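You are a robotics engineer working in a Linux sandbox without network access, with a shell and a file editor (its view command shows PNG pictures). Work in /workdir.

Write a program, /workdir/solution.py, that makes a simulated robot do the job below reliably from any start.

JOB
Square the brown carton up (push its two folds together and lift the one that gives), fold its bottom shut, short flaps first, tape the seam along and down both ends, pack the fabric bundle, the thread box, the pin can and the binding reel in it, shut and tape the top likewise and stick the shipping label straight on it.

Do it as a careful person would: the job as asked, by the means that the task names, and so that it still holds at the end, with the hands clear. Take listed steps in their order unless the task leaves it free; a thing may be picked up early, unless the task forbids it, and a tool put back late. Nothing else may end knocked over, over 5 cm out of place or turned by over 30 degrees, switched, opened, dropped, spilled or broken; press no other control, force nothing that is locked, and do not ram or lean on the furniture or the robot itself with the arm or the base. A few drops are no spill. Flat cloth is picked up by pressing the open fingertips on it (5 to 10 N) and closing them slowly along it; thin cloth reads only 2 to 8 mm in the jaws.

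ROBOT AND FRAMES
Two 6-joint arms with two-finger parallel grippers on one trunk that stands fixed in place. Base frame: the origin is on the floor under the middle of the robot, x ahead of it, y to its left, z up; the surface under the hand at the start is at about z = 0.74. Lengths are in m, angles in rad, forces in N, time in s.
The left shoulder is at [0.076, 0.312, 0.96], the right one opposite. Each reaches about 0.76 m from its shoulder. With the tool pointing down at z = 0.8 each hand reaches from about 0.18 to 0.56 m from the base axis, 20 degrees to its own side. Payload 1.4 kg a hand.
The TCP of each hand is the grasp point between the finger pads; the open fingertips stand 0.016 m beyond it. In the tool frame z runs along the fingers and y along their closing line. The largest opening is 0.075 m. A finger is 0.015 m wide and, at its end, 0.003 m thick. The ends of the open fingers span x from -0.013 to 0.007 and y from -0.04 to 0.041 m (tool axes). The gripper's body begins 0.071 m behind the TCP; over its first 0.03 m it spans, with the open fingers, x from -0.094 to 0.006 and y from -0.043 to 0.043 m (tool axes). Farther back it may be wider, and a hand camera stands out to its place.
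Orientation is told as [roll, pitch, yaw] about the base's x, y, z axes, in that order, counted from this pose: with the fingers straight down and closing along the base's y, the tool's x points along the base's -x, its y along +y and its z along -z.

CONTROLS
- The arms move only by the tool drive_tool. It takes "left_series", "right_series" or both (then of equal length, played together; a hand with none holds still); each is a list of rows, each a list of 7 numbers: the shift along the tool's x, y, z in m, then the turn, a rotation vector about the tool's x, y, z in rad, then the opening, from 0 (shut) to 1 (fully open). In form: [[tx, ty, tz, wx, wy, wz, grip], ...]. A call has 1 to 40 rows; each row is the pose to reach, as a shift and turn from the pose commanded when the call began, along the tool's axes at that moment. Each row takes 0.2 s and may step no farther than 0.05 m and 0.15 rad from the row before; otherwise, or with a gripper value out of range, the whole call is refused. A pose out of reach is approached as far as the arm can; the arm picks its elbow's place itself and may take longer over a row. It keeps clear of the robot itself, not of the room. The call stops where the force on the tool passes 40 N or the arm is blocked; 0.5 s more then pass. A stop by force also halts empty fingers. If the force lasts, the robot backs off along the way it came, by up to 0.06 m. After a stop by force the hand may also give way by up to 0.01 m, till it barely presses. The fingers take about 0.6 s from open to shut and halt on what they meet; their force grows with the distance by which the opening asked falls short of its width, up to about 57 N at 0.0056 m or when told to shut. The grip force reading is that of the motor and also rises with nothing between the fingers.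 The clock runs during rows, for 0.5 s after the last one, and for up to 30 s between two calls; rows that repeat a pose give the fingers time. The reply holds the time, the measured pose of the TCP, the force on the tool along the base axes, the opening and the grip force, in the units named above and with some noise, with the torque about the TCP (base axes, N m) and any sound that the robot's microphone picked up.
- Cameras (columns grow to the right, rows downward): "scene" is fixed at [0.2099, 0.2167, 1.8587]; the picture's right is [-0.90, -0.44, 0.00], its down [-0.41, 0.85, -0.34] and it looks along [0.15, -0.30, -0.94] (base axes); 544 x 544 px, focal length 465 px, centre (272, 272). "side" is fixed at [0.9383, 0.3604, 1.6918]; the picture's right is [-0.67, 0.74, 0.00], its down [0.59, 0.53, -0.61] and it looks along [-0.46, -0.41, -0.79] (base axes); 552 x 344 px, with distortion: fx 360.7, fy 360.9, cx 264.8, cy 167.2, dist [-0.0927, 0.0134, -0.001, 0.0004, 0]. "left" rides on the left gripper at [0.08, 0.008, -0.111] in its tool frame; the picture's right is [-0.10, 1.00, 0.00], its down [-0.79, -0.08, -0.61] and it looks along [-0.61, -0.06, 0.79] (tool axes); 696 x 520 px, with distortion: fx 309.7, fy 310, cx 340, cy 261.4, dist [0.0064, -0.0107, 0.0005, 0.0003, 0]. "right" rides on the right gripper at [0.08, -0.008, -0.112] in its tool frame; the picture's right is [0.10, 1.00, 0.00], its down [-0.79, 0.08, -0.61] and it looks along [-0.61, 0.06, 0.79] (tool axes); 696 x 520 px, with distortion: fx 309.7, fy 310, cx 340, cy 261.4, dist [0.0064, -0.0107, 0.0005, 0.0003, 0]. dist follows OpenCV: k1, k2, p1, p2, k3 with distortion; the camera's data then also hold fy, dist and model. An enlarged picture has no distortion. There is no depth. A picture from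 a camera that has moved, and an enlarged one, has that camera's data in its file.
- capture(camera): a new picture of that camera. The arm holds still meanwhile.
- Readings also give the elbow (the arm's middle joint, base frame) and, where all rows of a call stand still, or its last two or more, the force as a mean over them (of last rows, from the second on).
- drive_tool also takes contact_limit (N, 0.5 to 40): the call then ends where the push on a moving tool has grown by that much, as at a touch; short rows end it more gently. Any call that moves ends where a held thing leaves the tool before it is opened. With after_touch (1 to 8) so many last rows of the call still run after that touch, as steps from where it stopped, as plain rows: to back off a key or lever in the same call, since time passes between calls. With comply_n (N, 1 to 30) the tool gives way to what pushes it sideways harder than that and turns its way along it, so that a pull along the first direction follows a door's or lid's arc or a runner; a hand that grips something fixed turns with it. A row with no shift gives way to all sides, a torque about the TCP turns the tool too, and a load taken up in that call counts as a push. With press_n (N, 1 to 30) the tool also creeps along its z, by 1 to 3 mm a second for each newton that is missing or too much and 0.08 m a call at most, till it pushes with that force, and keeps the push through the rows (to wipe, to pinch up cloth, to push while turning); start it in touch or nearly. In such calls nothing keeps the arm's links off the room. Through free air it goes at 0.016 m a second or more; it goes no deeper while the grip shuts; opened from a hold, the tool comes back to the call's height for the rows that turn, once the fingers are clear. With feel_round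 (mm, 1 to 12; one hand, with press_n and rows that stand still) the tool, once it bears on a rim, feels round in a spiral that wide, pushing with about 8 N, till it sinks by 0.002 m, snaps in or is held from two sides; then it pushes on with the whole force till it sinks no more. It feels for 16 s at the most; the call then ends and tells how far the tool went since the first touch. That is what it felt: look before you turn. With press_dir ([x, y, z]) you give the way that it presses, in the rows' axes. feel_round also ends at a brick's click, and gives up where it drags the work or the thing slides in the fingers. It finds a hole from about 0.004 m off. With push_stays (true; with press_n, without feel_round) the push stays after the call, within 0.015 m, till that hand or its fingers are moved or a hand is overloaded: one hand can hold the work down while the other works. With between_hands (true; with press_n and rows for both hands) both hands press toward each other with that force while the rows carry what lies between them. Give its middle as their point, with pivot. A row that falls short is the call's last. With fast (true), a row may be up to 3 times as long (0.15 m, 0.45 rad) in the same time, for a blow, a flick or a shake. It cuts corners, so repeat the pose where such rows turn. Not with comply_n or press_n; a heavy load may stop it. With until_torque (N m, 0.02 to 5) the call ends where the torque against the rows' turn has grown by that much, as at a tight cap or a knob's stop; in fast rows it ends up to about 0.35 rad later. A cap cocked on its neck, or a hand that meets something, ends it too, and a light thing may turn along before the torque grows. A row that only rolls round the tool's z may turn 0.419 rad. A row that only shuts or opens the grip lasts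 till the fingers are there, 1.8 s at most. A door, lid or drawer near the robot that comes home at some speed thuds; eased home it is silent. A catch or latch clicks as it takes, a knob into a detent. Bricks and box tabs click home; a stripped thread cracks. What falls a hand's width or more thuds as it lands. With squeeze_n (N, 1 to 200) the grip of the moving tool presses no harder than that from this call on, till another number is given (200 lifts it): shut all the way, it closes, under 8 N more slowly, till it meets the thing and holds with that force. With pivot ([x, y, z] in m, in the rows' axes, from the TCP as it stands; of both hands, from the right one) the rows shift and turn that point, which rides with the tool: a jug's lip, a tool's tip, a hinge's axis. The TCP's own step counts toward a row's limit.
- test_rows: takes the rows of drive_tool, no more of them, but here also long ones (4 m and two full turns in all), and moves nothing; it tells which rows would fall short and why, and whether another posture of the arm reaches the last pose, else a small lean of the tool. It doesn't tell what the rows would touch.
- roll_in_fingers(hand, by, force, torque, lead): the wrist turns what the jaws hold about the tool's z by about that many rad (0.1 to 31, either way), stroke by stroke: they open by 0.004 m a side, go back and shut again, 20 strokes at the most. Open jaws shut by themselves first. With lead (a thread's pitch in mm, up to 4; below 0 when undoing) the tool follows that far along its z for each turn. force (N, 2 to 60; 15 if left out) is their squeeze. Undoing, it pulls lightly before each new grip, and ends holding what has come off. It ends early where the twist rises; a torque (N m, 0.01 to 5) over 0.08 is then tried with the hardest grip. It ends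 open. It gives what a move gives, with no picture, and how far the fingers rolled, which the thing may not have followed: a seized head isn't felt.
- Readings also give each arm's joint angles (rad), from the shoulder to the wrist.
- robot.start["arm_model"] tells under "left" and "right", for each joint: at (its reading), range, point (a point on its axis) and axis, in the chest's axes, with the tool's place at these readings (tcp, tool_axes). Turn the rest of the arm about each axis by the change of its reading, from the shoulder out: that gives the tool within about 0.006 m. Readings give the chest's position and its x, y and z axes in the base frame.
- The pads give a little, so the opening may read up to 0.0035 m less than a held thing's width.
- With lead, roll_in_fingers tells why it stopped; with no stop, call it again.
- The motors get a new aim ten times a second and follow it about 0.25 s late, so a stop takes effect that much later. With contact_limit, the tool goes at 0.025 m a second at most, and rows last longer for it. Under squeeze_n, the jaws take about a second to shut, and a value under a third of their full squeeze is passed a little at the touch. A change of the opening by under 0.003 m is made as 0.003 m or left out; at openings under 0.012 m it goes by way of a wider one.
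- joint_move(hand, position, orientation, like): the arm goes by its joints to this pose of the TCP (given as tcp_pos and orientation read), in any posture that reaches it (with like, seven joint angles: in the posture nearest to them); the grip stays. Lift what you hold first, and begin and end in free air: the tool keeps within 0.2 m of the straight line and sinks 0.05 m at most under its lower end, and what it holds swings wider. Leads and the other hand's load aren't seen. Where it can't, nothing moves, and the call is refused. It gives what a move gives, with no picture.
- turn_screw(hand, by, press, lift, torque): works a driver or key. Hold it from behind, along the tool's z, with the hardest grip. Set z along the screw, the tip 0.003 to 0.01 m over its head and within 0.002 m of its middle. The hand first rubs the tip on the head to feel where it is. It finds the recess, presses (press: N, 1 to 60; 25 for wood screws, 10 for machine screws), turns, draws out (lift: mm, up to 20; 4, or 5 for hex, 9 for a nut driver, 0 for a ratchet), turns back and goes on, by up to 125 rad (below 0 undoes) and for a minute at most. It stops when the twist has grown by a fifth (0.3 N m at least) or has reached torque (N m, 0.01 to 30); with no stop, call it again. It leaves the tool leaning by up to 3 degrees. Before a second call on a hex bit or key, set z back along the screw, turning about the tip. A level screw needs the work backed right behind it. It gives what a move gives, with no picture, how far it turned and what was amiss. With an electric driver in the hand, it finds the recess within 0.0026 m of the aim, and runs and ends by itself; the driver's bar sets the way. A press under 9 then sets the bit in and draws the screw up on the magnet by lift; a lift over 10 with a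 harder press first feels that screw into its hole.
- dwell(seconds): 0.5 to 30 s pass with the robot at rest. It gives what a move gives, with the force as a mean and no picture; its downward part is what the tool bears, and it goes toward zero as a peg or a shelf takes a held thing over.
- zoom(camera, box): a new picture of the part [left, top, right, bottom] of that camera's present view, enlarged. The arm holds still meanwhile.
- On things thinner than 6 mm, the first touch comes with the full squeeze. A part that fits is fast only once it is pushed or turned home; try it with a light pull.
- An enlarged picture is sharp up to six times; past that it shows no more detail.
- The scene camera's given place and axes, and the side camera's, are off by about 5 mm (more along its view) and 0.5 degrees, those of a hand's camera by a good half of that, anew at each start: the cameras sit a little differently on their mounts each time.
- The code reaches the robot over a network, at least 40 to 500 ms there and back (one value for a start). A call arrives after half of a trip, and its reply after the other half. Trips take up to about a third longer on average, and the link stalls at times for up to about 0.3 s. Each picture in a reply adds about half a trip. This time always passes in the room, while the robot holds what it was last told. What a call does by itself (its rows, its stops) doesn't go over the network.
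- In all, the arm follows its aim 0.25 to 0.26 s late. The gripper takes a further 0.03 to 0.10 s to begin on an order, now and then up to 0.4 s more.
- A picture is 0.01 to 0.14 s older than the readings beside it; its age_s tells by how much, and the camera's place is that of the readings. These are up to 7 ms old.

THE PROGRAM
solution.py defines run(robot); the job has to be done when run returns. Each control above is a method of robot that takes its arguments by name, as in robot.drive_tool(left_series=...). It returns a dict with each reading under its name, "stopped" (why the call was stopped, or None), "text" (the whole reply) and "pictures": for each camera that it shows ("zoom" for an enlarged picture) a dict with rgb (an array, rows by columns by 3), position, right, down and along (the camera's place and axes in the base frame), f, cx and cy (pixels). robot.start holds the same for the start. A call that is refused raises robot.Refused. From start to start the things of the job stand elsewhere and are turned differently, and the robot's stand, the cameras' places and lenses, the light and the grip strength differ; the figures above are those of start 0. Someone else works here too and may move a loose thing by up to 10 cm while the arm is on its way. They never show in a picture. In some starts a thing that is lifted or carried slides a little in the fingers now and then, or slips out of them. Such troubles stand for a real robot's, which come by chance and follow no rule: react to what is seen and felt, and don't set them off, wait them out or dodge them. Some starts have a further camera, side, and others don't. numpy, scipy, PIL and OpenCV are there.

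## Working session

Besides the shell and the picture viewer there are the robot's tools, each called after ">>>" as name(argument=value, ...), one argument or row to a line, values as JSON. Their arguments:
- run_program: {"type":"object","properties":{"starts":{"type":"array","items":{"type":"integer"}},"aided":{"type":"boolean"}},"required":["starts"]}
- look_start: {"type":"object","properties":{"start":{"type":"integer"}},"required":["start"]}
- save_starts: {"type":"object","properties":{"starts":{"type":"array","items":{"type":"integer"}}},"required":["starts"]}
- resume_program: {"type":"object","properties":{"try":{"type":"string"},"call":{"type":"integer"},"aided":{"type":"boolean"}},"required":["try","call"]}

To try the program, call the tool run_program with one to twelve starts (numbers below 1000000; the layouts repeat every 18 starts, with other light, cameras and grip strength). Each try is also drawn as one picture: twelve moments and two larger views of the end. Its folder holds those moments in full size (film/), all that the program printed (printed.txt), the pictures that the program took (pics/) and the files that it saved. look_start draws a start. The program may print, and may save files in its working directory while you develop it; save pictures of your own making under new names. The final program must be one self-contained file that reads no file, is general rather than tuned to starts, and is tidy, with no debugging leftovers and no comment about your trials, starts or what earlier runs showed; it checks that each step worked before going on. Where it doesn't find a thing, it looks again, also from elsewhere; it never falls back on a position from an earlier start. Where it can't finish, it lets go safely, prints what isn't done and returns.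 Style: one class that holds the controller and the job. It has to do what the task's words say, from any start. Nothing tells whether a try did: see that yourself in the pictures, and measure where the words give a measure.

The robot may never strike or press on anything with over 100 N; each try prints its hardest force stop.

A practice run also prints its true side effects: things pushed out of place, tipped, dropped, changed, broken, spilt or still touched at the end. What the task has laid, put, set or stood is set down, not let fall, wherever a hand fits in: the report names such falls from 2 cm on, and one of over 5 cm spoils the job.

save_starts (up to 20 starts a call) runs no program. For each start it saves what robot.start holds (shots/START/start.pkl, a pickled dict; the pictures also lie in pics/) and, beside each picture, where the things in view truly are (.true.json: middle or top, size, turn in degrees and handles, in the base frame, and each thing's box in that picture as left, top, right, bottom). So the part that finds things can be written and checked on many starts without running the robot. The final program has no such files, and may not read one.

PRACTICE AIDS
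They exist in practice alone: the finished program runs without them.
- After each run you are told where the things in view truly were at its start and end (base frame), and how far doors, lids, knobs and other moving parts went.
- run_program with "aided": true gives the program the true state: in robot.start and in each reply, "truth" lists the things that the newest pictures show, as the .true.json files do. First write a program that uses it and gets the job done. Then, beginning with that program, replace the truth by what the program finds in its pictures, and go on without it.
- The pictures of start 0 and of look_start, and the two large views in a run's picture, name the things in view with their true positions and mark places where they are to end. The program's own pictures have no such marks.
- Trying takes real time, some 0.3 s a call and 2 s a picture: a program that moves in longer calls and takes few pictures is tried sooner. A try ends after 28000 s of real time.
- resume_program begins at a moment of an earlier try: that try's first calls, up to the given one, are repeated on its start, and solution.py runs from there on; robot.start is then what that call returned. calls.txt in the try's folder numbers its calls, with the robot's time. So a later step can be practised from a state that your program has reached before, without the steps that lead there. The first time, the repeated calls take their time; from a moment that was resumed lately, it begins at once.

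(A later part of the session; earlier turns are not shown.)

>>> run_program(
  starts=[216,266,268,269,274],
  aided=true,
)

```text
start 216: the program ran to its end; ended at 857 s after 379 calls; force stops 0; side effects: wr binding on the floor; picture: runs/108_start216/film.png
truly, at the start (base frame, m): brown carton middle [0.461, 0.054, 0.742], turned -98.0 degrees; fabric bundle middle [0.379, 0.241, 0.756], turned -48.0 degrees; brown carton inside top [0.424, 0.059, 0.821], turned -98.0 degrees; thread box middle [0.493, 0.341, 0.755], turned -98.0 degrees; pin can middle [0.317, -0.277, 0.753], turned -61.0 degrees; binding reel middle [0.306, -0.437, 0.757], turned 66.0 degrees; shipping label middle [0.575, 0.243, 0.815], turned -98.0 degrees; brown carton back bottom flap middle [0.358, -0.09, 0.751], turned to 0.0 degrees (shut 90.0, open 0.0); brown carton back wall middle [0.441, -0.1, 0.751], turned to 178.0 degrees (shut 90.0, open 0.0); brown carton front bottom flap middle [0.378, 0.065, 0.742], turned to 0.0 degrees (shut 90.0, open 0.0); brown carton left bottom flap middle [0.385, 0.088, 0.748], turned to 0.0 degrees (shut 90.0, open 0.0); brown carton back top flap middle [0.523, -0.111, 0.751], turned to 0.0 degrees (shut 90.0, open 0.0); brown carton left wall middle [0.464, 0.078, 0.748], turned to 2.0 degrees (shut 90.0, open 0.0); brown carton front top flap middle [0.544, 0.043, 0.742], turned to 0.0 degrees (shut 90.0, open 0.0); brown carton left top flap middle [0.543, 0.067, 0.748], turned to 0.0 degrees (shut 90.0, open 0.0); red tape gun middle [0.54, -0.334, 0.769], turned 2.0 degrees
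truly, at the end (base frame, m): brown carton middle [0.41, -0.103, 0.862], turned -38.0 degrees; fabric bundle middle [0.571, 0.429, 0.756], turned 120.0 degrees; brown carton inside top [0.46, -0.041, 0.9], turned -38.0 degrees; thread box middle [0.493, 0.341, 0.755], turned -98.0 degrees; pin can middle [0.317, -0.277, 0.753], turned -61.0 degrees; binding reel middle [0.194, -0.444, 0.017], turned 43.0 degrees; shipping label middle [0.575, 0.243, 0.815], turned -98.0 degrees; red tape gun middle [0.426, -0.472, 0.769], turned -80.0 degrees
truly, parts that move: brown carton back bottom flap turns from 90 (shut) to 0 (open) degrees: 0 at the start, -7.8 to 90.3 on the way, 90.3 at the end; brown carton back wall turns from 90 (shut) to 0 (open) degrees: 178 at the start, 45 to 178 on the way, 92.4 at the end; brown carton front bottom flap turns from 90 (shut) to 0 (open) degrees: 0 at the start, -3.5 to 90.3 on the way, 90.3 at the end; brown carton left bottom flap turns from 90 (shut) to 0 (open) degrees: 0 at the start, 0 to 146.5 on the way, 90 at the end; brown carton back top flap turns from 90 (shut) to 0 (open) degrees: 0 at the start, -0.2 to 2.3 on the way, 1.2 at the end; brown carton left wall turns from 90 (shut) to 0 (open) degrees: 2 at the start, 2 to 135 on the way, 87.6 at the end; brown carton front top flap turns from 90 (shut) to 0 (open) degrees: 0 at the start, -3.4 to 2.7 on the way, 0.6 at the end; brown carton left top flap turns from 90 (shut) to 0 (open) degrees: 0 at the start, -1.3 to 0.1 on the way, -1.2 at the end
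step 200 a thing has slipped out of the jaws
Trying again, as a thing has slipped out of the jaws.
drop 208 gun [557 -280 769] y-107.0 t0 z[740 798]
recovered 225
step 236 a thing has slipped out of the jaws
Trying again, as a thing has slipped out of the jaws.
drop 244 gun [721 -210 767] y-88.0 t176 z[727 808]
recovered 248
tape 299 a thing has slipped out of the jaws
Trying again, as a thing has slipped out of the jaws.
drop 309 gun [318 -448 788] y-49.0 t18 z[714 862]

start 266: the program ran to its end; ended at 947 s after 414 calls; force stops 0; side effects: none; picture: runs/108_start266/film.png
truly, at the start (base frame, m): brown carton middle [0.516, 0.067, 0.742], turned -67.0 degrees; fabric bundle middle [0.509, 0.45, 0.756], turned 23.0 degrees; brown carton inside top [0.481, 0.053, 0.821], turned -67.0 degrees; thread box middle [0.574, 0.257, 0.755], turned -94.0 degrees; pin can middle [0.399, -0.131, 0.753], turned 34.0 degrees; binding reel middle [0.38, -0.292, 0.757], turned -103.0 degrees; shipping label middle [0.696, 0.252, 0.815], turned -69.0 degrees; brown carton front bottom flap middle [0.439, 0.035, 0.742], turned to 0.0 degrees (shut 90.0, open 0.0); brown carton left bottom flap middle [0.433, 0.059, 0.748], turned to 0.0 degrees (shut 90.0, open 0.0); brown carton back bottom flap middle [0.499, -0.109, 0.751], turned to 0.0 degrees (shut 90.0, open 0.0); brown carton left wall middle [0.507, 0.089, 0.748], turned to 2.0 degrees (shut 90.0, open 0.0); brown carton right bottom flap middle [0.511, -0.129, 0.744], turned to -0.0 degrees (shut 90.0, open 0.0); brown carton left top flap middle [0.58, 0.12, 0.748], turned to 0.0 degrees (shut 90.0, open 0.0); brown carton front top flap middle [0.593, 0.099, 0.742], turned to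 0.0 degrees (shut 90.0, open 0.0); brown carton back wall middle [0.576, -0.077, 0.751], turned to 178.0 degrees (shut 90.0, open 0.0); label feeder middle [0.72, 0.262, 0.777], turned -69.0 degrees
truly, at the end (base frame, m): brown carton middle [0.404, -0.05, 0.862], turned -38.0 degrees; fabric bundle middle [0.509, 0.45, 0.756], turned 23.0 degrees; brown carton inside top [0.453, 0.013, 0.9], turned -38.0 degrees; thread box middle [0.543, 0.353, 0.755], turned -81.0 degrees; pin can middle [0.565, -0.39, 0.753], turned -56.0 degrees; binding reel middle [0.363, -0.313, 0.757], turned -34.0 degrees; shipping label middle [0.696, 0.252, 0.815], turned -69.0 degrees; red tape gun middle [0.456, -0.449, 0.769], turned -99.0 degrees
truly, parts that move: brown carton front bottom flap turns from 90 (shut) to 0 (open) degrees: 0 at the start, -5.6 to 90.3 on the way, 90.2 at the end; brown carton left bottom flap turns from 90 (shut) to 0 (open) degrees: 0 at the start, -0.9 to 144.3 on the way, 90 at the end; brown carton back bottom flap turns from 90 (shut) to 0 (open) degrees: 0 at the start, -7.2 to 90.3 on the way, 90.3 at the end; brown carton left wall turns from 90 (shut) to 0 (open) degrees: 2 at the start, 2 to 135 on the way, 87.6 at the end; brown carton right bottom flap turns from 90 (shut) to 0 (open) degrees: -0 at the start, -0.1 to 145.3 on the way, 90 at the end; brown carton left top flap turns from 90 (shut) to 0 (open) degrees: 0 at the start, -1.2 to 0.1 on the way, -1.1 at the end; brown carton front top flap turns from 90 (shut) to 0 (open) degrees: 0 at the start, -2.6 to 2.1 on the way, 1.1 at the end; brown carton back wall turns from 90 (shut) to 0 (open) degrees: 178 at the start, 45 to 178 on the way, 92.4 at the end
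step 205 a thing has slipped out of the jaws
Trying again, as a thing has slipped out of the jaws.
drop 213 gun [619 -138 769] y-143.0 t0 z[740 798]
recovered 252
step 263 a thing has slipped out of the jaws
Trying again, as a thing has slipped out of the jaws.
drop 271 gun [682 -150 789] y-142.0 t90 z[676 903]
recovered 327
tape 349 a thing has slipped out of the jaws
Trying again, as a thing has slipped out of the jaws.
drop 358 gun [419 -396 769] y-98.0 t0 z[740 798]

start 268: the program ran to its end; ended at 766 s after 339 calls; force stops 0; side effects: none; picture: runs/108_start268/film.png
truly, at the start (base frame, m): brown carton middle [0.484, 0.08, 0.742], turned -98.0 degrees; fabric bundle middle [0.419, 0.29, 0.756], turned -94.0 degrees; brown carton inside top [0.447, 0.085, 0.821], turned -98.0 degrees; thread box middle [0.508, 0.275, 0.755], turned -104.0 degrees; pin can middle [0.347, -0.233, 0.753], turned -98.0 degrees; binding reel middle [0.34, -0.339, 0.757], turned -108.0 degrees; shipping label middle [0.599, 0.268, 0.815], turned -98.0 degrees; brown carton back bottom flap middle [0.38, -0.063, 0.751], turned to 0.0 degrees (shut 90.0, open 0.0); brown carton back wall middle [0.462, -0.075, 0.751], turned to 178.0 degrees (shut 90.0, open 0.0); brown carton left bottom flap middle [0.408, 0.114, 0.748], turned to 0.0 degrees (shut 90.0, open 0.0); brown carton front bottom flap middle [0.401, 0.091, 0.742], turned to 0.0 degrees (shut 90.0, open 0.0); brown carton back top flap middle [0.545, -0.086, 0.751], turned to 0.0 degrees (shut 90.0, open 0.0); brown carton left wall middle [0.487, 0.103, 0.748], turned to 2.0 degrees (shut 90.0, open 0.0); brown carton front top flap middle [0.566, 0.068, 0.742], turned to 0.0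 degrees (shut 90.0, open 0.0); brown carton left top flap middle [0.566, 0.092, 0.748], turned to 0.0 degrees (shut 90.0, open 0.0); label feeder middle [0.624, 0.264, 0.777], turned -98.0 degrees
truly, at the end (base frame, m): brown carton middle [0.4, -0.076, 0.862], turned -38.0 degrees; fabric bundle middle [0.437, 0.361, 0.756], turned -120.0 degrees; brown carton inside top [0.449, -0.013, 0.9], turned -38.0 degrees; thread box middle [0.508, 0.345, 0.755], turned -103.0 degrees; pin can middle [0.347, -0.233, 0.753], turned -98.0 degrees; binding reel middle [0.34, -0.339, 0.757], turned -108.0 degrees; shipping label middle [0.599, 0.268, 0.815], turned -98.0 degrees; red tape gun middle [0.395, -0.453, 0.769], turned -120.0 degrees
truly, parts that move: brown carton back bottom flap turns from 90 (shut) to 0 (open) degrees: 0 at the start, -7.6 to 90.3 on the way, 90.3 at the end; brown carton back wall turns from 90 (shut) to 0 (open) degrees: 178 at the start, 45 to 178 on the way, 92.3 at the end; brown carton left bottom flap turns from 90 (shut) to 0 (open) degrees: 0 at the start, 0 to 145.8 on the way, 90 at the end; brown carton front bottom flap turns from 90 (shut) to 0 (open) degrees: 0 at the start, -3.8 to 90.3 on the way, 90.3 at the end; brown carton back top flap turns from 90 (shut) to 0 (open) degrees: 0 at the start, -1.1 to 4.2 on the way, -0.1 at the end; brown carton left wall turns from 90 (shut) to 0 (open) degrees: 2 at the start, 2 to 135 on the way, 87.7 at the end; brown carton front top flap turns from 90 (shut) to 0 (open) degrees: 0 at the start, -2.8 to 2 on the way, 1.2 at the end; brown carton left top flap turns from 90 (shut) to 0 (open) degrees: 0 at the start, -1.2 to 0.1 on the way, -1.1 at the end
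step 205 a thing has slipped out of the jaws
Trying again, as a thing has slipped out of the jaws.
drop 213 gun [668 -344 767] y-117.0 t176 z[727 808]
recovered 217
step 265 a thing has slipped out of the jaws
Trying again, as a thing has slipped out of the jaws.
drop 273 gun [733 -344 767] y-87.0 t176 z[727 808]
recovered 277

start 269: the program ran to its end; ended at 820 s after 369 calls; force stops 0; side effects: none; picture: runs/108_start269/film.png
truly, at the start (base frame, m): brown carton middle [0.473, 0.062, 0.742], turned -107.0 degrees; fabric bundle middle [0.392, 0.315, 0.756], turned -156.0 degrees; brown carton inside top [0.437, 0.074, 0.821], turned -107.0 degrees; thread box middle [0.502, 0.271, 0.755], turned -95.0 degrees; pin can middle [0.314, -0.215, 0.753], turned -69.0 degrees; binding reel middle [0.297, -0.307, 0.757], turned -115.0 degrees; shipping label middle [0.596, 0.237, 0.815], turned -97.0 degrees; brown carton back bottom flap middle [0.347, -0.062, 0.751], turned to 0.0 degrees (shut 90.0, open 0.0); brown carton left bottom flap middle [0.404, 0.108, 0.748], turned to 0.0 degrees (shut 90.0, open 0.0); brown carton back wall middle [0.427, -0.087, 0.751], turned to 178.0 degrees (shut 90.0, open 0.0); brown carton right wall middle [0.419, -0.109, 0.744], turned to 2.0 degrees (shut 90.0, open 0.0); brown carton front bottom flap middle [0.393, 0.087, 0.742], turned to 0.0 degrees (shut 90.0, open 0.0); brown carton left wall middle [0.48, 0.085, 0.748], turned to 2.0 degrees (shut 90.0, open 0.0); brown carton right top flap middle [0.495, -0.133, 0.744], turned to -0.0 degrees (shut 90.0, open 0.0); brown carton back top flap middle [0.506, -0.111, 0.751], turned to 0.0 degrees (shut 90.0, open 0.0); brown carton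 left top flap middle [0.556, 0.061, 0.748], turned to 0.0 degrees (shut 90.0, open 0.0)
truly, at the end (base frame, m): brown carton middle [0.411, -0.099, 0.862], turned -39.0 degrees; fabric bundle middle [0.392, 0.315, 0.756], turned -156.0 degrees; brown carton inside top [0.461, -0.037, 0.9], turned -39.0 degrees; thread box middle [0.501, 0.371, 0.755], turned -82.0 degrees; pin can middle [0.56, -0.434, 0.753], turned 80.0 degrees; binding reel middle [0.297, -0.307, 0.757], turned -115.0 degrees; shipping label middle [0.596, 0.237, 0.815], turned -97.0 degrees; red tape gun middle [0.38, -0.454, 0.769], turned -100.0 degrees
truly, parts that move: brown carton back bottom flap turns from 90 (shut) to 0 (open) degrees: 0 at the start, -7.9 to 90.3 on the way, 90.3 at the end; brown carton left bottom flap turns from 90 (shut) to 0 (open) degrees: 0 at the start, 0 to 146.4 on the way, 90 at the end; brown carton back wall turns from 90 (shut) to 0 (open) degrees: 178 at the start, 45 to 178 on the way, 91.3 at the end; brown carton right wall turns from 90 (shut) to 0 (open) degrees: 2 at the start, 2 to 135 on the way, 88.7 at the end; brown carton front bottom flap turns from 90 (shut) to 0 (open) degrees: 0 at the start, -2 to 90.3 on the way, 90.3 at the end; brown carton left wall turns from 90 (shut) to 0 (open) degrees: 2 at the start, 2 to 135 on the way, 88.7 at the end; brown carton right top flap turns from 90 (shut) to 0 (open) degrees: -0 at the start, -0 to 1.2 on the way, 1.1 at the end; brown carton back top flap turns from 90 (shut) to 0 (open) degrees: 0 at the start, -0.2 to 2 on the way, 0.6 at the end
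step 207 a thing has slipped out of the jaws
Trying again, as a thing has slipped out of the jaws.
drop 215 gun [620 -374 767] y162.0 t176 z[727 808]
recovered 219
step 268 a thing has slipped out of the jaws
Trying again, as a thing has slipped out of the jaws.
drop 276 gun [652 -197 767] y-82.0 t176 z[727 808]
Trying again, as a thing has slipped out of the jaws.
drop 304 gun [482 -301 769] y54.0 t0 z[740 798]
recovered 321

start 274: the program ran to its end; ended at 700 s after 351 calls; force stops 1, the hardest at 47 N; side effects: wr binding on the floor; picture: runs/108_start274/film.png
truly, at the start (base frame, m): brown carton middle [0.449, 0.078, 0.742], turned -89.0 degrees; fabric bundle middle [0.431, 0.345, 0.756], turned -139.0 degrees; brown carton inside top [0.411, 0.078, 0.821], turned -89.0 degrees; thread box middle [0.568, 0.265, 0.755], turned -95.0 degrees; pin can middle [0.378, -0.235, 0.753], turned -85.0 degrees; binding reel middle [0.378, -0.338, 0.757], turned -12.0 degrees; shipping label middle [0.672, 0.247, 0.815], turned -115.0 degrees; brown carton back bottom flap middle [0.368, -0.079, 0.751], turned to 0.0 degrees (shut 90.0, open 0.0); brown carton back wall middle [0.451, -0.077, 0.751], turned to 178.0 degrees (shut 90.0, open 0.0); brown carton front bottom flap middle [0.366, 0.077, 0.742], turned to 0.0 degrees (shut 90.0, open 0.0); brown carton left bottom flap middle [0.369, 0.101, 0.748], turned to 0.0 degrees (shut 90.0, open 0.0); brown carton left wall middle [0.449, 0.102, 0.748], turned to 2.0 degrees (shut 90.0, open 0.0); brown carton back top flap middle [0.534, -0.076, 0.751], turned to 0.0 degrees (shut 90.0, open 0.0); brown carton front top flap middle [0.532, 0.08, 0.742], turned to 0.0 degrees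 (shut 90.0, open 0.0); brown carton left top flap middle [0.528, 0.103, 0.748], turned to 0.0 degrees (shut 90.0, open 0.0); red tape gun middle [0.599, -0.28, 0.769], turned 1.0 degrees
truly, at the end (base frame, m): brown carton middle [0.282, -0.079, 0.862], turned -47.0 degrees; fabric bundle middle [0.431, 0.345, 0.756], turned -139.0 degrees; brown carton inside top [0.341, -0.025, 0.9], turned -47.0 degrees; thread box middle [0.568, 0.265, 0.755], turned -95.0 degrees; pin can middle [0.378, -0.235, 0.753], turned -85.0 degrees; binding reel middle [0.152, -0.225, 0.028], turned -40.0 degrees; shipping label middle [0.672, 0.247, 0.815], turned -115.0 degrees; red tape gun middle [0.363, -0.368, 0.767], turned 5.0 degrees
truly, parts that move: brown carton back bottom flap turns from 90 (shut) to 0 (open) degrees: 0 at the start, -7.1 to 90.3 on the way, 46.5 at the end; brown carton back wall turns from 90 (shut) to 0 (open) degrees: 178 at the start, 45 to 178 on the way, 90.1 at the end; brown carton front bottom flap turns from 90 (shut) to 0 (open) degrees: 0 at the start, -5.8 to 90.3 on the way, 47 at the end; brown carton left bottom flap turns from 90 (shut) to 0 (open) degrees: 0 at the start, 0 to 143.4 on the way, 86.9 at the end; brown carton left wall turns from 90 (shut) to 0 (open) degrees: 2 at the start, 2 to 135 on the way, 89.8 at the end; brown carton back top flap turns from 90 (shut) to 0 (open) degrees: 0 at the start, -3.6 to 4.5 on the way, -1.4 at the end; brown carton front top flap turns from 90 (shut) to 0 (open) degrees: 0 at the start, -3.2 to 2.5 on the way, 1.2 at the end; brown carton left top flap turns from 90 (shut) to 0 (open) degrees: 0 at the start, -1.3 to 0.1 on the way, -1.3 at the end
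step 186 a thing has slipped out of the jaws
Trying again, as a thing has slipped out of the jaws.
drop 194 gun [728 -43 789] y-136.0 t90 z[676 903]
recovered 198
step 269 a thing has slipped out of the jaws
Trying again, as a thing has slipped out of the jaws.
drop 277 gun [421 -314 779] y48.0 t171 z[725 833]
Trying again, as the jaws have missed the tape gun.
drop 291 gun [422 -314 779] y48.0 t171 z[725 833]
Trying again, as the jaws have missed the tape gun.
drop 311 gun [393 -400 779] y27.0 t171 z[725 833]
recovered 315
tape 322 a move was stopped in row 5 (right hand): the force on the tool passed
Trying again, as a move was stopped in row 5 (right hand): the force on the tool passed its limit at 47 N (the readings are from after the stop); the commanded pose is now the measured one.
drop 330 gun [363 -368 767] y5.0 t174 z[721 812]
tape 335 there is no room to turn the tape gun over
Trying again, as there is no room to turn the tape gun over.
drop 338 gun [363 -368 767] y5.0 t174 z[721 812]
tape 343 there is no room to turn the tape gun over
Trying again, as there is no room to turn the tape gun over.
drop 346 gun [363 -368 767] y5.0 t174 z[721 812]
tape 351 there is no room to turn the tape gun over
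Stopped, as there is no room to turn the tape gun over. Still to do: tape its bottom, pack it, shut its top, tape its top, stick the label on, put the tape gun back.
```

```bash
cd /workdir; f() { sed -n "/^$2 /,/^$3 /p" runs/108_start$1/log.txt | grep -v "SEEN \(thread\|pin\|bind\|fabric\|C\)\|anchor\|let_go\|like" | sed 's/C\[[^]]*\] y[0-9]* t[0-9]* s[0-9]*\( [a-z][a-z]-\?[0-9]\+\)*//' | cut -c1-150; }; echo 216; f 216 244 350; echo; echo 266; f 266 327 360; echo; echo 269; f 269 276 305
```

```text
216

266
327   SEEN tape gun [455 -442] y-100 true [458 -434 769] y-99.0 t0
== step @327
== !job(self,'tape',stop='lay_on_side') @327
331   SEEN tape gun [455 -443] y-101 true [458 -434 769] y-99.0 t0
== tape @331
332   SEEN tape gun [455 -443] y-100 true [458 -434 769] y-99.0 t0
333 travel  l[314 94 956] e[0 1 0] r1 o45.0  
334 pinch_long_flap  l[348 47 942] e[-1 1 -2] r0 o45.0  
335 grip  l[348 45 946] e[-1 -2 1] r1 o2.6  
336 carry_by_flap  l[375 -6 946] e[-1 -1 2] r1 o2.6  
337 grip  l[375 -7 946] e[-1 -1 1] r1 o22.6  
338 release_long_flap  l[338 40 956] e[0 0 0] r1 o22.6  
339 travel  l[172 546 989] e[-2 1 -1] r0 o22.6  
341   SEEN tape gun [456 -443] y-99 true [458 -434 769] y-99.0 t0
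342 travel  r[444 -392 802] e[-2 0 -1] r0 o59.8  
344 pick  r[442 -392 753] e[-2 1 0] r0 o59.8  
345 grip  r[442 -392 753] e[-2 0 -1] r0 o21.8  
346 pick  r[441 -393 800] e[-3 0 -4] r1 o21.8  
347 travel  l[418 9 980] e[-4 0 0] r1 o74.6  
348 hold_seam  l[418 9 903] e[-3 0 -6] r1 o74.0  
349 travel  r[356 -568 942] e[-217 -452 87] r96 o0.0  stopped in row 4 (right hand): the held thing left the tool; the commanded pose is now the measu
FAILED RuntimeError('a thing has slipped out of the jaws')
353 travel  l[185 549 1018] e[11 4 28] r7 o74.6 r[172 -537 973] e[-2 8 -17] r4 o15.0  left hand out of reach, approached as far as the arm can: row 36
   AFTER DROP gun [419 -396 769] y-98.0 t0 z[740 798]
362   SEEN tape gun [417 -405] y-98 true [419 -396 769] y-98.0 t0
== tape @362
363   SEEN tape gun [417 -405] y-98 true [419 -396 769] y-98.0 t0
364   SEEN tape gun [416 -405] y-99 true [419 -396 769] y-98.0 t0
365   SEEN tape gun [417 -405] y-98 true [419 -396 769] y-98.0 t0
  SPOT tape gun [440 -420] -100 5s
366 travel  r[409 -330 863] e[1 3 0] r1 o60.0  
368 pick  r[409 -329 772] e[0 4 19] r1 o60.0  
369 grip  r[406 -329 771] e[-3 4 18] r2 o21.6  
370 pick  r[408 -330 801] e[-1 3 -2] r1 o21.6  
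371 travel  r[447 -373 821] e[0 4 0] r1 o21.6  
372 put  r[447 -383 779] e[-1 -6 8] r2 o21.6  
373 put  r[446 -383 773] e[-2 -6 2] r2 o21.8  
374 grip  r[444 -378 769] e[-3 0 -2] r1 o59.6  
375 put  r[447 -377 821] e[-1 0 0] r1 o59.6  
376 travel  r[172 -544 992] e[-2 1 2] r0 o59.6  
377   SEEN tape gun [455 -456] y-100 true [458 -447 769] y-99.0 t0
378 travel  r[445 -404 804] e[0 1 0] r0 o59.6  
380 pick  r[443 -404 754] e[-1 1 0] r0 o59.6  
381 grip  r[441 -404 752] e[-2 1 -1] r0 o21.8  
382 pick  r[441 -405 800] e[-2 0 -3] r1 o21.8  
383 travel  l[419 7 979] e[-2 -1 -1] r1 o74.6  
384 hold_seam  l[418 9 903] e[-4 1 -6] r1 o74.0  
385 travel  r[565 -120 855] e[-5 1 -1] r1 o21.8  
386   hub [3.5 0.3 2.5]
387 roll  r[541 -99 851] e[-3 -1 -5] r1 o21.8   ROLLER [-2 -115 -55]
388 roll  r[539 -99 891] e[-5 -4 -10] r2 o21.8  heard: rip  ROLLER [-7 -116 -14]
389 roll  r[541 -93 917] e[-3 2 -3] r1 o21.8   ROLLER [-1 -113 11]
390 roll  r[517 -78 921] e[-27 17 -4] r5 o21.8  heard: rip  ROLLER [-5 -86 16]
391 roll  r[473 -36 918] e[2 -4 -3] r1 o21.8  heard: rip, rip, rip  ROLLER [-2 -24 13]
392 end_tape  l[419 10 944] e[-2 -2 -1] r0 o74.6  
393 end_tape  l[450 68 934] e[1 2 -1] r1 o1.2  
394 end_tape  l[449 69 908] e[0 3 -1] r1 o0.0  
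395 roll  r[412 19 921] e[23 -20 0] r11 o21.8  heard: rip, rip, rip, rip, rip 
396 roll  r[392 35 923] e[2 -4 2] r1 o21.8  heard: rip  ROLLER [-2 83 17]
397 roll  r[365 58 902] e[-1 -2 -6] r1 o21.8  heard: rip  ROLLER [-2 118 -3]
398 roll  r[368 46 890] e[1 -13 -3] r2 o21.8  heard: rip  ROLLER [-9 108 -15]
399 roll  r[369 47 842] e[2 -12 -3] r2 o21.8  heard: rip  ROLLER [-8 108 -63]
400 roll  r[374 50 853] e[10 -11 9] r3 o21.8   ROLLER [-2 106 -53]
401 roll  r[379 59 862] e[14 -2 19] r4 o21.8   ROLLER [8 108 -43]
402 roll  r[382 66 868] e[18 6 25] r5 o21.8  heard: snap  ROLLER [16 110 -37]
403 roll  r[344 77 848] e[-1 -1 -3] r0 o21.8   ROLLER [-1 147 -58]
404 cut_tape  r[344 78 951] e[0 0 -5] r1 o21.8  
405 cut_tape  l[447 69 939] e[-2 2 -6] r1 o22.8  
406 travel  l[172 544 990] e[-2 -1 0] r0 o22.8  
407 cut_tape  r[568 -118 952] e[-1 -2 -3] r1 o21.8  
408 travel  r[443 -399 801] e[0 1 -1] r1 o21.8  
409 put  r[441 -403 756] e[-2 -3 3] r1 o21.8  
410 put  r[439 -402 753] e[-4 -3 0] r2 o21.8  
411 grip  r[439 -403 752] e[-4 -3 0] r1 o59.8  
412 put  r[443 -401 802] e[0 -2 0] r1 o59.8  
413 travel  r[175 -546 990] e[1 -1 0] r0 o59.8  
414   taped 1.00
== end @414

269
```

```bash
cd /workdir && f() { sed -n "/^$2 /,/^$3 /p" runs/108_start$1/log.txt | grep -v "SEEN \(thread\|pin\|fabric\|C\)\|anchor\|let_go\|like" | sed 's/ t[0-9]* s[0-9]*\( [a-z][a-z]-\?[0-9]\+\)*//' | cut -c1-150; }; f 274 186 335
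```

```text
186 travel  r[600 -110 888] e[25 5 32] r6 o37.8 C[465 -19 862] y51 
  DROPPED
FAILED RuntimeError('a thing has slipped out of the jaws')
189 travel  l[169 542 991] e[-5 -3 1] r0 o2.1 r[158 -548 1010] e[-16 -3 20] r7 o52.8 C[465 -19 862] y51 
   AFTER DROP gun [728 -43 789] y-136.0 t90 z[676 903]
198   SEEN binding reel [328 -391] y0 true [335 -392 757] y-11.0 t0
198   SEEN tape gun [694 -26] y-138 true [728 -43 789] y-136.0 t90
== step @198
202   SEEN binding reel [328 -391] y0 true [335 -392 757] y-11.0 t0
202   SEEN tape gun [694 -26] y-138 true [728 -43 789] y-136.0 t90
== step @202
203   SEEN tape gun [694 -26] y-138 true [728 -43 789] y-136.0 t90
204   SEEN tape gun [694 -26] y-138 true [728 -43 789] y-136.0 t90
205 travel  r[690 -69 883] e[0 0 4] r0 o0.0 C[465 -19 862] y51 
206 drag  r[749 -159 825] e[-9 -16 -23] r4 o0.0 C[474 -34 862] y42 
207 drag  r[754 -151 866] e[-3 -8 -13] r2 o0.0 C[474 -34 862] y42 
    gun [700 -50 795] y-104.0 t90 z[698 892]
210 travel  r[175 -545 989] e[1 0 -1] r0 o0.0 C[474 -34 862] y42 
212   SEEN tape gun [663 -41] y-105 true [700 -50 795] y-104.0 t90
213 travel  r[684 -79 883] e[1 1 4] r0 o0.0 C[474 -34 862] y42 
214 drag  r[587 -42 859] e[1 11 10] r3 o0.0 C[370 -30 863] y48 
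215 drag  r[583 -52 872] e[-3 2 -6] r1 o0.0 C[364 -30 862] y44 
    gun [702 -42 789] y-104.0 t90 z[676 903]
218 travel  r[175 -545 992] e[1 0 2] r0 o0.0 C[364 -30 862] y44 
220   SEEN tape gun [663 -41] y-105 true [702 -42 789] y-104.0 t90
221 travel  r[683 -79 879] e[0 0 0] r0 o0.0 C[364 -30 862] y44 
222 drag  r[561 -59 812] e[-25 -5 -37] r7 o0.0 C[336 -25 862] y42 
223 drag  r[583 -50 875] e[-3 4 -4] r1 o0.0 C[342 -26 862] y42 
    gun [630 -25 769] y-116.0 t0 z[740 798]
226 travel  r[176 -544 990] e[2 1 0] r0 o0.0 C[342 -26 862] y42 
228   SEEN tape gun [618 -30] y-117 true [630 -25 769] y-116.0 t0
229 travel  r[616 -60 829] e[1 2 -1] r0 o0.0 C[342 -26 862] y42 
230 drag  r[500 -251 792] e[-5 1 -8] r4 o0.0 C[342 -26 862] y42 
231 drag  r[491 -265 794] e[-13 -13 -6] r4 o0.0 C[342 -26 862] y42 
232 drag  r[504 -256 829] e[-1 -5 -1] r1 o0.0 C[342 -26 862] y42 
233 travel  r[174 -543 990] e[0 2 0] r0 o0.0 C[342 -26 862] y42 
235   SEEN tape gun [509 -238] y-125 true [520 -234 769] y-125.0 t0
236 travel  r[566 -127 807] e[0 -4 2] r1 o75.0 C[342 -26 862] y42 
237 swing_gun  r[566 -122 757] e[0 1 2] r0 o75.0 C[342 -26 862] y42 
238 grip  r[565 -123 755] e[-2 0 0] r0 o22.0 C[342 -26 862] y42 
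239 swing_gun  r[568 -122 1039] e[1 1 -16] r2 o22.0 C[342 -26 862] y42 
240 swing_gun  r[567 -123 1053] e[0 0 -2] r1 o22.0 C[342 -26 862] y42 
241 swing_gun  r[537 -282 1024] e[-4 -2 -7] r2 o22.0 C[341 -25 862] y43 
242 grip  r[536 -282 1024] e[-4 -2 -7] r2 o21.8 C[341 -25 862] y43 
243 swing_gun  r[516 -325 951] e[-1 -4 -8] r3 o21.8 C[341 -25 862] y43 
244 swing_gun  r[451 -437 761] e[4 -2 8] r2 o22.4 C[341 -25 862] y43 
245 grip  r[453 -436 763] e[6 -2 9] r2 o60.4 C[341 -25 862] y43 
246 swing_gun  r[445 -433 801] e[-2 1 -3] r1 o60.4 C[341 -25 862] y43 
    gun [519 -317 769] y58.0 t0 z[740 798]
249 travel  r[174 -545 991] e[0 0 1] r0 o60.4 C[341 -25 862] y43 
251   SEEN tape gun [513 -308] y60 true [519 -317 769] y58.0 t0
  SPOT tape gun [420 -420] 40 7s
252 travel  r[499 -375 866] e[3 -1 2] r0 o60.4 C[341 -25 862] y43 
254 pick  r[489 -376 755] e[0 -2 2] r0 o60.4 C[341 -25 862] y43 
255 grip  r[490 -374 754] e[1 0 1] r0 o21.8 C[341 -25 862] y43 
256 pick  r[488 -373 799] e[-2 1 -4] r1 o21.8 C[341 -25 862] y43 
257 travel  r[390 -444 799] e[-3 -1 -5] r1 o21.8 C[341 -25 862] y43 
258 put  r[393 -444 755] e[0 -1 1] r0 o21.8 C[341 -25 862] y43 
259 put  r[391 -445 754] e[-1 -2 0] r1 o21.8 C[341 -25 862] y43 
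260 grip  r[392 -445 755] e[-1 -2 1] r0 o59.8 C[341 -25 862] y43 
261 put  r[390 -442 801] e[-3 1 -3] r1 o59.8 C[341 -25 862] y43 
262 travel  r[174 -541 988] e[0 4 -2] r0 o59.8 C[341 -25 862] y43 
263   SEEN tape gun [436 -386] y42 true [441 -396 769] y39.0 t0
264 travel  r[412 -434 800] e[0 -2 -3] r0 o59.8 C[341 -25 862] y43 
266 pick  r[404 -431 753] e[-1 2 0] r0 o59.8 C[341 -25 862] y43 
267 grip  r[406 -434 753] e[2 -1 0] r1 o21.8 C[341 -25 862] y43 
268 pick  r[404 -432 801] e[0 1 -2] r0 o21.8 C[341 -25 862] y43 
269 travel  r[394 -112 1074] e[-42 25 218] r73 o37.8 C[341 -25 862] y43 heard: thud 
  DROPPED
FAILED RuntimeError('a thing has slipped out of the jaws')
272 travel  l[176 548 990] e[2 3 0] r1 o2.1 r[166 -550 1001] e[-8 -5 11] r3 o52.8 C[341 -25 862] y43 
   AFTER DROP gun [421 -314 779] y48.0 t171 z[725 833]
281   SEEN binding reel None true [331 -393 757] y-10.0 t0
281   SEEN tape gun [420 -315] y50 true [421 -314 779] y48.0 t171
282   SEEN tape gun [420 -315] y50 true [421 -314 779] y48.0 t171
283 travel  r[332 -389 802] e[-2 1 -4] r0 o74.8 C[341 -25 862] y43 
284 swing_gun  r[332 -387 754] e[-3 3 -1] r1 o74.8 C[341 -25 862] y43 
285 grip  r[332 -386 754] e[-3 3 -1] r1 o53.4 C[341 -25 862] y43 
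288 travel  r[176 -545 989] e[2 0 -1] r1 o68.3 C[341 -25 862] y43 
   AFTER DROP gun [422 -314 779] y48.0 t171 z[725 833]
295   SEEN binding reel None true [338 -399 757] y0.0 t0
295   SEEN tape gun [422 -314] y51 true [422 -314 779] y48.0 t171
296   SEEN tape gun [424 -312] y51 true [422 -314 779] y48.0 t171
297 travel  r[450 -298 828] e[-2 -2 -2] r1 o57.5 C[341 -25 862] y43 
298 drag  r[404 -427 796] e[-14 -6 -4] r3 o0.0 C[341 -25 862] y43 
299 drag  r[417 -424 830] e[-1 -3 0] r1 o0.0 C[341 -25 862] y43 
300 travel  r[174 -542 989] e[0 3 -1] r0 o0.0 C[341 -25 862] y43 
302   SEEN tape gun [392 -401] y30 true [392 -399 779] y26.0 t171
303 travel  r[279 -445 803] e[-1 2 0] r1 o74.9 C[341 -25 862] y43 
304 swing_gun  r[278 -445 752] e[-1 2 -1] r1 o74.9 C[341 -25 862] y43 
305 grip  r[277 -443 750] e[-2 3 -3] r1 o53.2 C[341 -25 862] y43 
308 travel  r[173 -543 989] e[-1 2 -1] r0 o68.2 C[341 -25 862] y43 
   AFTER DROP gun [393 -400 779] y27.0 t171 z[725 833]
315   SEEN binding reel None true [286 -452 758] y-18.0 t2
315   SEEN tape gun [393 -401] y31 true [393 -400 779] y27.0 t171
== step @315
== !job(self,'tape',stop='lay_on_side') @315
319   SEEN binding reel None true [286 -452 758] y-18.0 t2
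319   SEEN tape gun [393 -402] y31 true [393 -400 779] y27.0 t171
== tape @319
320   SEEN tape gun [391 -406] y31 true [393 -400 779] y27.0 t171
321 travel  r[274 -452 808] e[-4 0 5] r1 o74.1 C[341 -25 862] y43 
322 swing_gun  r[247 -430 790] e[-31 22 37] r8 o74.2 C[341 -25 862] y43 stopped in row 5 (right hand): the force on the tool passed its limit at 47 N 
FAILED RuntimeError('a move was stopped in row 5 (right hand): the force on the tool passed its limit at 47 N (the readings are from after the stop); 
325 travel  l[175 544 990] e[1 -1 0] r0 o2.1 r[173 -546 986] e[-1 -1 -4] r1 o74.2 C[341 -25 862] y43 
   AFTER DROP gun [363 -368 767] y5.0 t174 z[721 812]
334   SEEN binding reel None true [152 -225 28] y-40.0 t90
334   SEEN tape gun [360 -367] y3 true [363 -368 767] y5.0 t174
== tape @334
335   SEEN tape gun [360 -367] y3 true [363 -368 767] y5.0 t174
```

```bash
cd /workdir && f() { sed -n "/^$2 /,/^$3 /p" runs/108_start$1/log.txt | grep -v "SEEN \(thread\|pin\|fabric\|C\)\|anchor\|let_go\|like" | sed 's/C\[[^]]*\] y[0-9]* t[0-9]* s[0-9]*\( [a-z][a-z]-\?[0-9]\+\)*//' | cut -c1-150; }; echo 216; f 216 248 345; echo; echo 269; f 269 280 308
```

```text
216
248   SEEN binding reel [308 -430] y0 true [306 -437 757] y66.0 t0
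248   SEEN tape gun [719 -205] y-86 true [721 -210 767] y-88.0 t176
== step @248
== !job(self,'tape',stop='lay_on_side') @248
252   SEEN binding reel [308 -430] y0 true [306 -437 757] y66.0 t0
252   SEEN tape gun [719 -205] y-86 true [721 -210 767] y-88.0 t176
== tape @252
253   SEEN tape gun [717 -204] y-86 true [721 -210 767] y-88.0 t176
254 travel  r[708 -236 830] e[0 -1 0] r0 o0.0  
255 drag  r[558 -395 797] e[48 38 -3] r6 o0.0  
256 drag  r[495 -447 798] e[-15 -14 -2] r4 o0.0  
257 drag  r[507 -439 829] e[-3 -6 -1] r1 o0.0  
258 travel  r[174 -545 990] e[0 0 0] r0 o0.0  
260   SEEN tape gun [527 -424] y-111 true [527 -432 767] y-114.0 t176
261 travel  r[591 -312 807] e[1 -1 2] r0 o74.9  
262 swing_gun  r[588 -309 755] e[-2 2 0] r0 o74.9  
263 grip  r[587 -308 750] e[-2 3 -5] r1 o22.1  
264 swing_gun  r[589 -308 1044] e[0 2 -11] r2 o22.1  
265 swing_gun  r[591 -308 1059] e[1 3 4] r1 o22.1  
266 swing_gun  r[594 -321 1039] e[4 0 7] r2 o22.1  
267 grip  r[596 -322 1036] e[5 -1 3] r2 o21.8  
268 swing_gun  r[554 -321 998] e[12 -1 34] r6 o21.8  
269 swing_gun  r[417 -326 790] e[13 -6 36] r2 o22.1  
270 swing_gun  r[412 -325 761] e[8 -5 7] r2 o22.1  
271 grip  r[407 -324 754] e[2 -4 1] r1 o60.0  
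272 swing_gun  r[403 -323 802] e[-1 -3 -1] r1 o60.0  
    gun [544 -317 769] y-1.0 t0 z[740 798]
275 travel  r[173 -544 987] e[-1 1 -3] r0 o60.0  
277   SEEN tape gun [549 -305] y0 true [544 -317 769] y-1.0 t0
278   SEEN tape gun [549 -305] y0 true [544 -317 769] y-1.0 t0
279   SEEN tape gun [549 -305] y0 true [544 -317 769] y-1.0 t0
  SPOT tape gun [400 -440] -80 7s
280 travel  r[484 -323 864] e[1 0 1] r0 o60.0  
282 pick  r[483 -330 753] e[-1 -1 0] r0 o60.0  
283 grip  r[483 -329 753] e[-1 0 0] r0 o21.8  
284 pick  r[482 -330 799] e[-2 -1 -4] r0 o21.8  
285 travel  r[391 -403 801] e[-2 1 -2] r1 o21.8  
286 put  r[393 -404 753] e[-1 0 0] r0 o21.8  
287 put  r[393 -404 753] e[-1 0 0] r0 o21.8  
288 grip  r[393 -403 753] e[-1 0 0] r0 o59.8  
289 put  r[392 -403 802] e[-2 0 -2] r0 o59.8  
290 travel  r[174 -547 990] e[0 -2 0] r0 o59.8  
291   SEEN tape gun [427 -456] y-81 true [423 -460 769] y-82.0 t0
292 travel  r[399 -410 802] e[-3 1 -1] r0 o59.8  
294 pick  r[394 -412 753] e[-2 0 -1] r0 o59.8  
295 grip  r[394 -412 752] e[-3 0 -1] r0 o21.8  
296 pick  r[394 -412 801] e[-2 0 -2] r1 o21.8  
297 travel  l[422 -19 980] e[-1 0 0] r0 o74.6  
298 hold_seam  l[419 -20 903] e[-4 0 -6] r1 o73.9  
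299 travel  r[391 -588 925] e[-185 -445 69] r94 o0.0  stopped in row 6 (right hand): the held thing left the tool; the commanded pose is now the measu
FAILED RuntimeError('a thing has slipped out of the jaws')
303 travel  l[197 547 1013] e[23 2 23] r9 o74.6 r[168 -540 975] e[-6 5 -15] r5 o14.9  
304 travel  l[169 551 1019] e[-5 6 29] r5 o74.6 r[168 -540 975] e[-6 5 -15] r5 o14.9  
   AFTER DROP gun [318 -448 788] y-49.0 t18 z[714 862]
313   SEEN binding reel [241 -444] y0 true [240 -449 757] y89.0 t0
313   SEEN tape gun [323 -456] y-45 true [318 -448 788] y-49.0 t18
== tape @313
314   SEEN tape gun [323 -456] y-45 true [318 -448 788] y-49.0 t18
315 travel  r[226 -386 804] e[1 -2 1] r0 o74.9  
316 swing_gun  r[225 -382 753] e[-1 1 0] r0 o74.9  
317 grip  r[222 -381 751] e[-4 3 -2] r1 o22.8  
318 swing_gun  r[220 -383 1052] e[-5 0 -1] r1 o22.1  heard: thud 
319 swing_gun  r[611 -355 1030] e[-5 -3 -4] r2 o22.1  
320 grip  r[614 -355 1030] e[-2 -2 -4] r1 o21.8  
321 swing_gun  r[563 -336 947] e[-6 -1 -18] r4 o21.8  
322 swing_gun  r[447 -295 795] e[8 -4 42] r1 o22.1  
323 swing_gun  r[439 -292 757] e[0 -2 4] r1 o22.1  
324 grip  r[440 -292 758] e[0 -2 4] r1 o60.0  
325 swing_gun  r[440 -293 803] e[1 -2 -1] r1 o60.0  
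    gun [547 -319 769] y-21.0 t0 z[740 798]
328 travel  r[173 -545 991] e[-1 0 1] r0 o60.0  
330   SEEN tape gun [553 -309] y-20 true [547 -319 769] y-21.0 t0
331   SEEN tape gun [553 -309] y-20 true [547 -319 769] y-21.0 t0
332   SEEN tape gun [553 -309] y-20 true [547 -319 769] y-21.0 t0
  SPOT tape gun [340 -440] -110 7s
333 travel  r[488 -304 867] e[3 -1 4] r1 o60.0  
335 pick  r[484 -310 753] e[-2 -1 0] r0 o60.0  
336 grip  r[483 -311 751] e[-4 -2 -2] r0 o21.8  
337 pick  r[484 -311 799] e[-3 -2 -5] r1 o21.8  
338 travel  r[349 -403 799] e[-4 1 -2] r1 o21.8  
339 put  r[351 -404 751] e[-3 -1 -1] r0 o21.8  
340 put  r[351 -404 750] e[-3 0 -1] r0 o21.8  
341 grip  r[351 -404 750] e[-2 0 -1] r0 o59.8  
342 put  r[352 -405 801] e[-1 -1 -1] r0 o59.8  
343 travel  r[177 -544 989] e[3 1 -1] r0 o59.8  
344   SEEN tape gun [353 -465] y-110 true [352 -467 769] y-111.0 t0
345 travel  r[353 -414 804] e[0 0 0] r0 o59.8  

269
280   SEEN binding reel [295 -306] y0 true [297 -307 757] y-115.0 t0
280   SEEN tape gun [647 -195] y-80 true [652 -197 767] y-82.0 t176
281   SEEN tape gun [648 -194] y-81 true [652 -197 767] y-82.0 t176
282 travel  r[641 -224 831] e[-1 1 1] r0 o0.0  
283 drag  r[503 -286 796] e[-13 -26 -4] r6 o0.0  
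284 drag  r[506 -282 797] e[-11 -23 -3] r5 o0.0  
285 drag  r[517 -265 829] e[0 -6 -1] r1 o0.0  
286 travel  r[175 -545 989] e[1 0 -1] r0 o0.0  
288   SEEN tape gun [522 -257] y-88 true [527 -256 767] y-90.0 t176
289 travel  r[536 -136 806] e[0 1 3] r1 o74.9  
290 swing_gun  r[535 -134 756] e[0 3 3] r1 o74.9  
291 grip  r[535 -135 752] e[-1 2 -1] r1 o22.0  
292 swing_gun  r[537 -134 1040] e[2 3 -13] r2 o22.0  
293 swing_gun  r[536 -133 1046] e[0 4 -7] r1 o22.0  
294 swing_gun  r[452 -185 1030] e[3 4 0] r1 o22.0  
295 grip  r[452 -186 1030] e[3 3 0] r1 o22.0  
296 swing_gun  r[450 -191 993] e[9 44 35] r4 o0.0  stopped in row 14 (right hand): the held thing left the tool; the commanded pose is now the measure
299 travel  l[174 546 988] e[0 1 -2] r0 o0.7 r[172 -546 987] e[-2 -1 -3] r0 o15.1  
   AFTER DROP gun [482 -301 769] y54.0 t0 z[740 798]
```

```bash
cd /workdir && ls && wc -l src/*.py && cat b.py && cat lint.py
```

```text
b.py
cal.py
cal2.py
cal3.py
cam.py
dr.py
dry.py
e1.py
e10.py
e11.py
e12.py
e13.py
e14.py
e15.py
e16.py
e17.py
e18.py
e19.py
e2.py
e20.py
e21.py
e22.py
e23.py
e24.py
e25.py
e26.py
e27.py
e28.py
e29.py
e3.py
e30.py
e31.py
e4.py
e5.py
e6.py
e7.py
e8.py
e9.py
ed.py
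ed1.py
ed2.py
final_087.py
final_088.py
final_093.py
final_094.py
final_096.py
final_098.py
final_100.py
fz.py
g1.py
g2.py
geo.py
kin.py
l.py
lg.py
lib0.py
lib1.py
lint.py
maps.py
mk.py
mont.py
p1.py
p2.py
p3.py
p4.py
p5.py
p6.py
p7.py
pic.py
pics
pl.py
runs
shots
sn.py
solution.py
src
src_084
src_088
src_096
src_100
start0
t.py
t2.py
t_cal.py
t_cal2.py
t_done.py
t_f1.py
t_fit.py
t_g1.py
t_g2.py
t_g3.py
t_g4.py
t_g5.py
t_gap.py
t_hand.py
t_lab.py
t_like.py
t_m.py
t_open.py
t_over.py
t_packed.py
t_r.py
t_r2.py
t_reel.py
t_round.py
t_round2.py
t_round3.py
t_slip.py
t_su.py
t_su2.py
t_tape.py
t_ver.py
t_zone.py
tc.py
tc2.py
tc3.py
tc4.py
tg.py
tv.py
v
x.py
x1.py
x2.py
x3.py
x4.py
x5.py
x6.py
x7.py
x8.py
x9.py
   377 src/a_kin.py
   430 src/b_vis.py
   211 src/c_way.py
   456 src/d_ctl.py
   112 src/dev.py
   715 src/e_job.py
     4 src/z_run.py
  2305 total
#!/usr/bin/env python3
"""b.py                      final solution.py
b.py 'stage;stage;!code' [RUN_START CALL] [-x extra.py]   dev build (log.txt, snaps.pkl in the run's folder)"""
import sys, glob, pickle
def source(): return ''.join(open(f).read() for f in sorted(glob.glob('/workdir/src/[a-z]_*.py')))
if __name__ == '__main__':
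    s = source(); a = sys.argv[1:]; extra = ''
    if '-x' in a: i = a.index('-x'); extra = open(a[i + 1]).read(); del a[i:i + 2]
    if a:
        snap = None
        if len(a) > 1:
            r, st = a[1].split('_'); snap = pickle.load(open(f'/workdir/runs/{int(r):03d}_start{st}/snaps.pkl', 'rb'))[int(a[2])][1]
        s += open('/workdir/src/dev.py').read() + extra + f'\nSTAGES = {a[0].split(";")!r}\nSNAP = {snap!r}\n'
    compile(s, 'solution.py', 'exec'); open('/workdir/solution.py', 'w').write(s); print('built', len(s.splitlines()), 'lines')
import ast, re, collections
s=open('solution.py').read(); t=ast.parse(s)
for i,l in enumerate(s.splitlines(),1):
    if len(l)>120 or l!=l.rstrip(): print('LONG',i,len(l),l.strip()[:100])
uses=collections.Counter([n.id for n in ast.walk(t) if isinstance(n,ast.Name) and isinstance(n.ctx,ast.Load)]+[n.attr for n in ast.walk(t) if isinstance(n,ast.Attribute) and isinstance(n.ctx,ast.Load)])
top=set()
for n in t.body:
    if isinstance(n,ast.Assign):
        for x in ast.walk(n.targets[0]):
            if isinstance(x,ast.Name) and isinstance(x.ctx,ast.Store):
                top.add(x.id)
                if not uses[x.id]: print('UNUSED',x.id)
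    if isinstance(n,ast.FunctionDef): top.add(n.name)
for f in ast.walk(t):
    if isinstance(f,ast.FunctionDef):
        if not uses[f.name] and f.name not in('run','__init__'): print('UNUSED def',f.name)
        loads={n.id for n in ast.walk(f) if isinstance(n,ast.Name) and isinstance(n.ctx,ast.Load)}
        st={n.id for n in ast.walk(f) if isinstance(n,ast.Name) and isinstance(n.ctx,ast.Store)}|{a.arg for a in f.args.args}
        for a in st-loads-{'_','self'}: print('UNUSED var',f.name,a)
        for a in st&top: print('SHADOW',f.name,a)
for n in ast.walk(t):
    if isinstance(n,ast.Attribute) and isinstance(n.ctx,ast.Store) and not uses[n.attr]: print('UNUSED attr',n.attr)
print('no doc:',[f.name for c in t.body if isinstance(c,ast.ClassDef) for f in c.body if isinstance(f,ast.FunctionDef) and not ast.get_docstring(f)])
print('no doc:',[f.name for f in t.body if isinstance(f,ast.FunctionDef) and not ast.get_docstring(f)])
```

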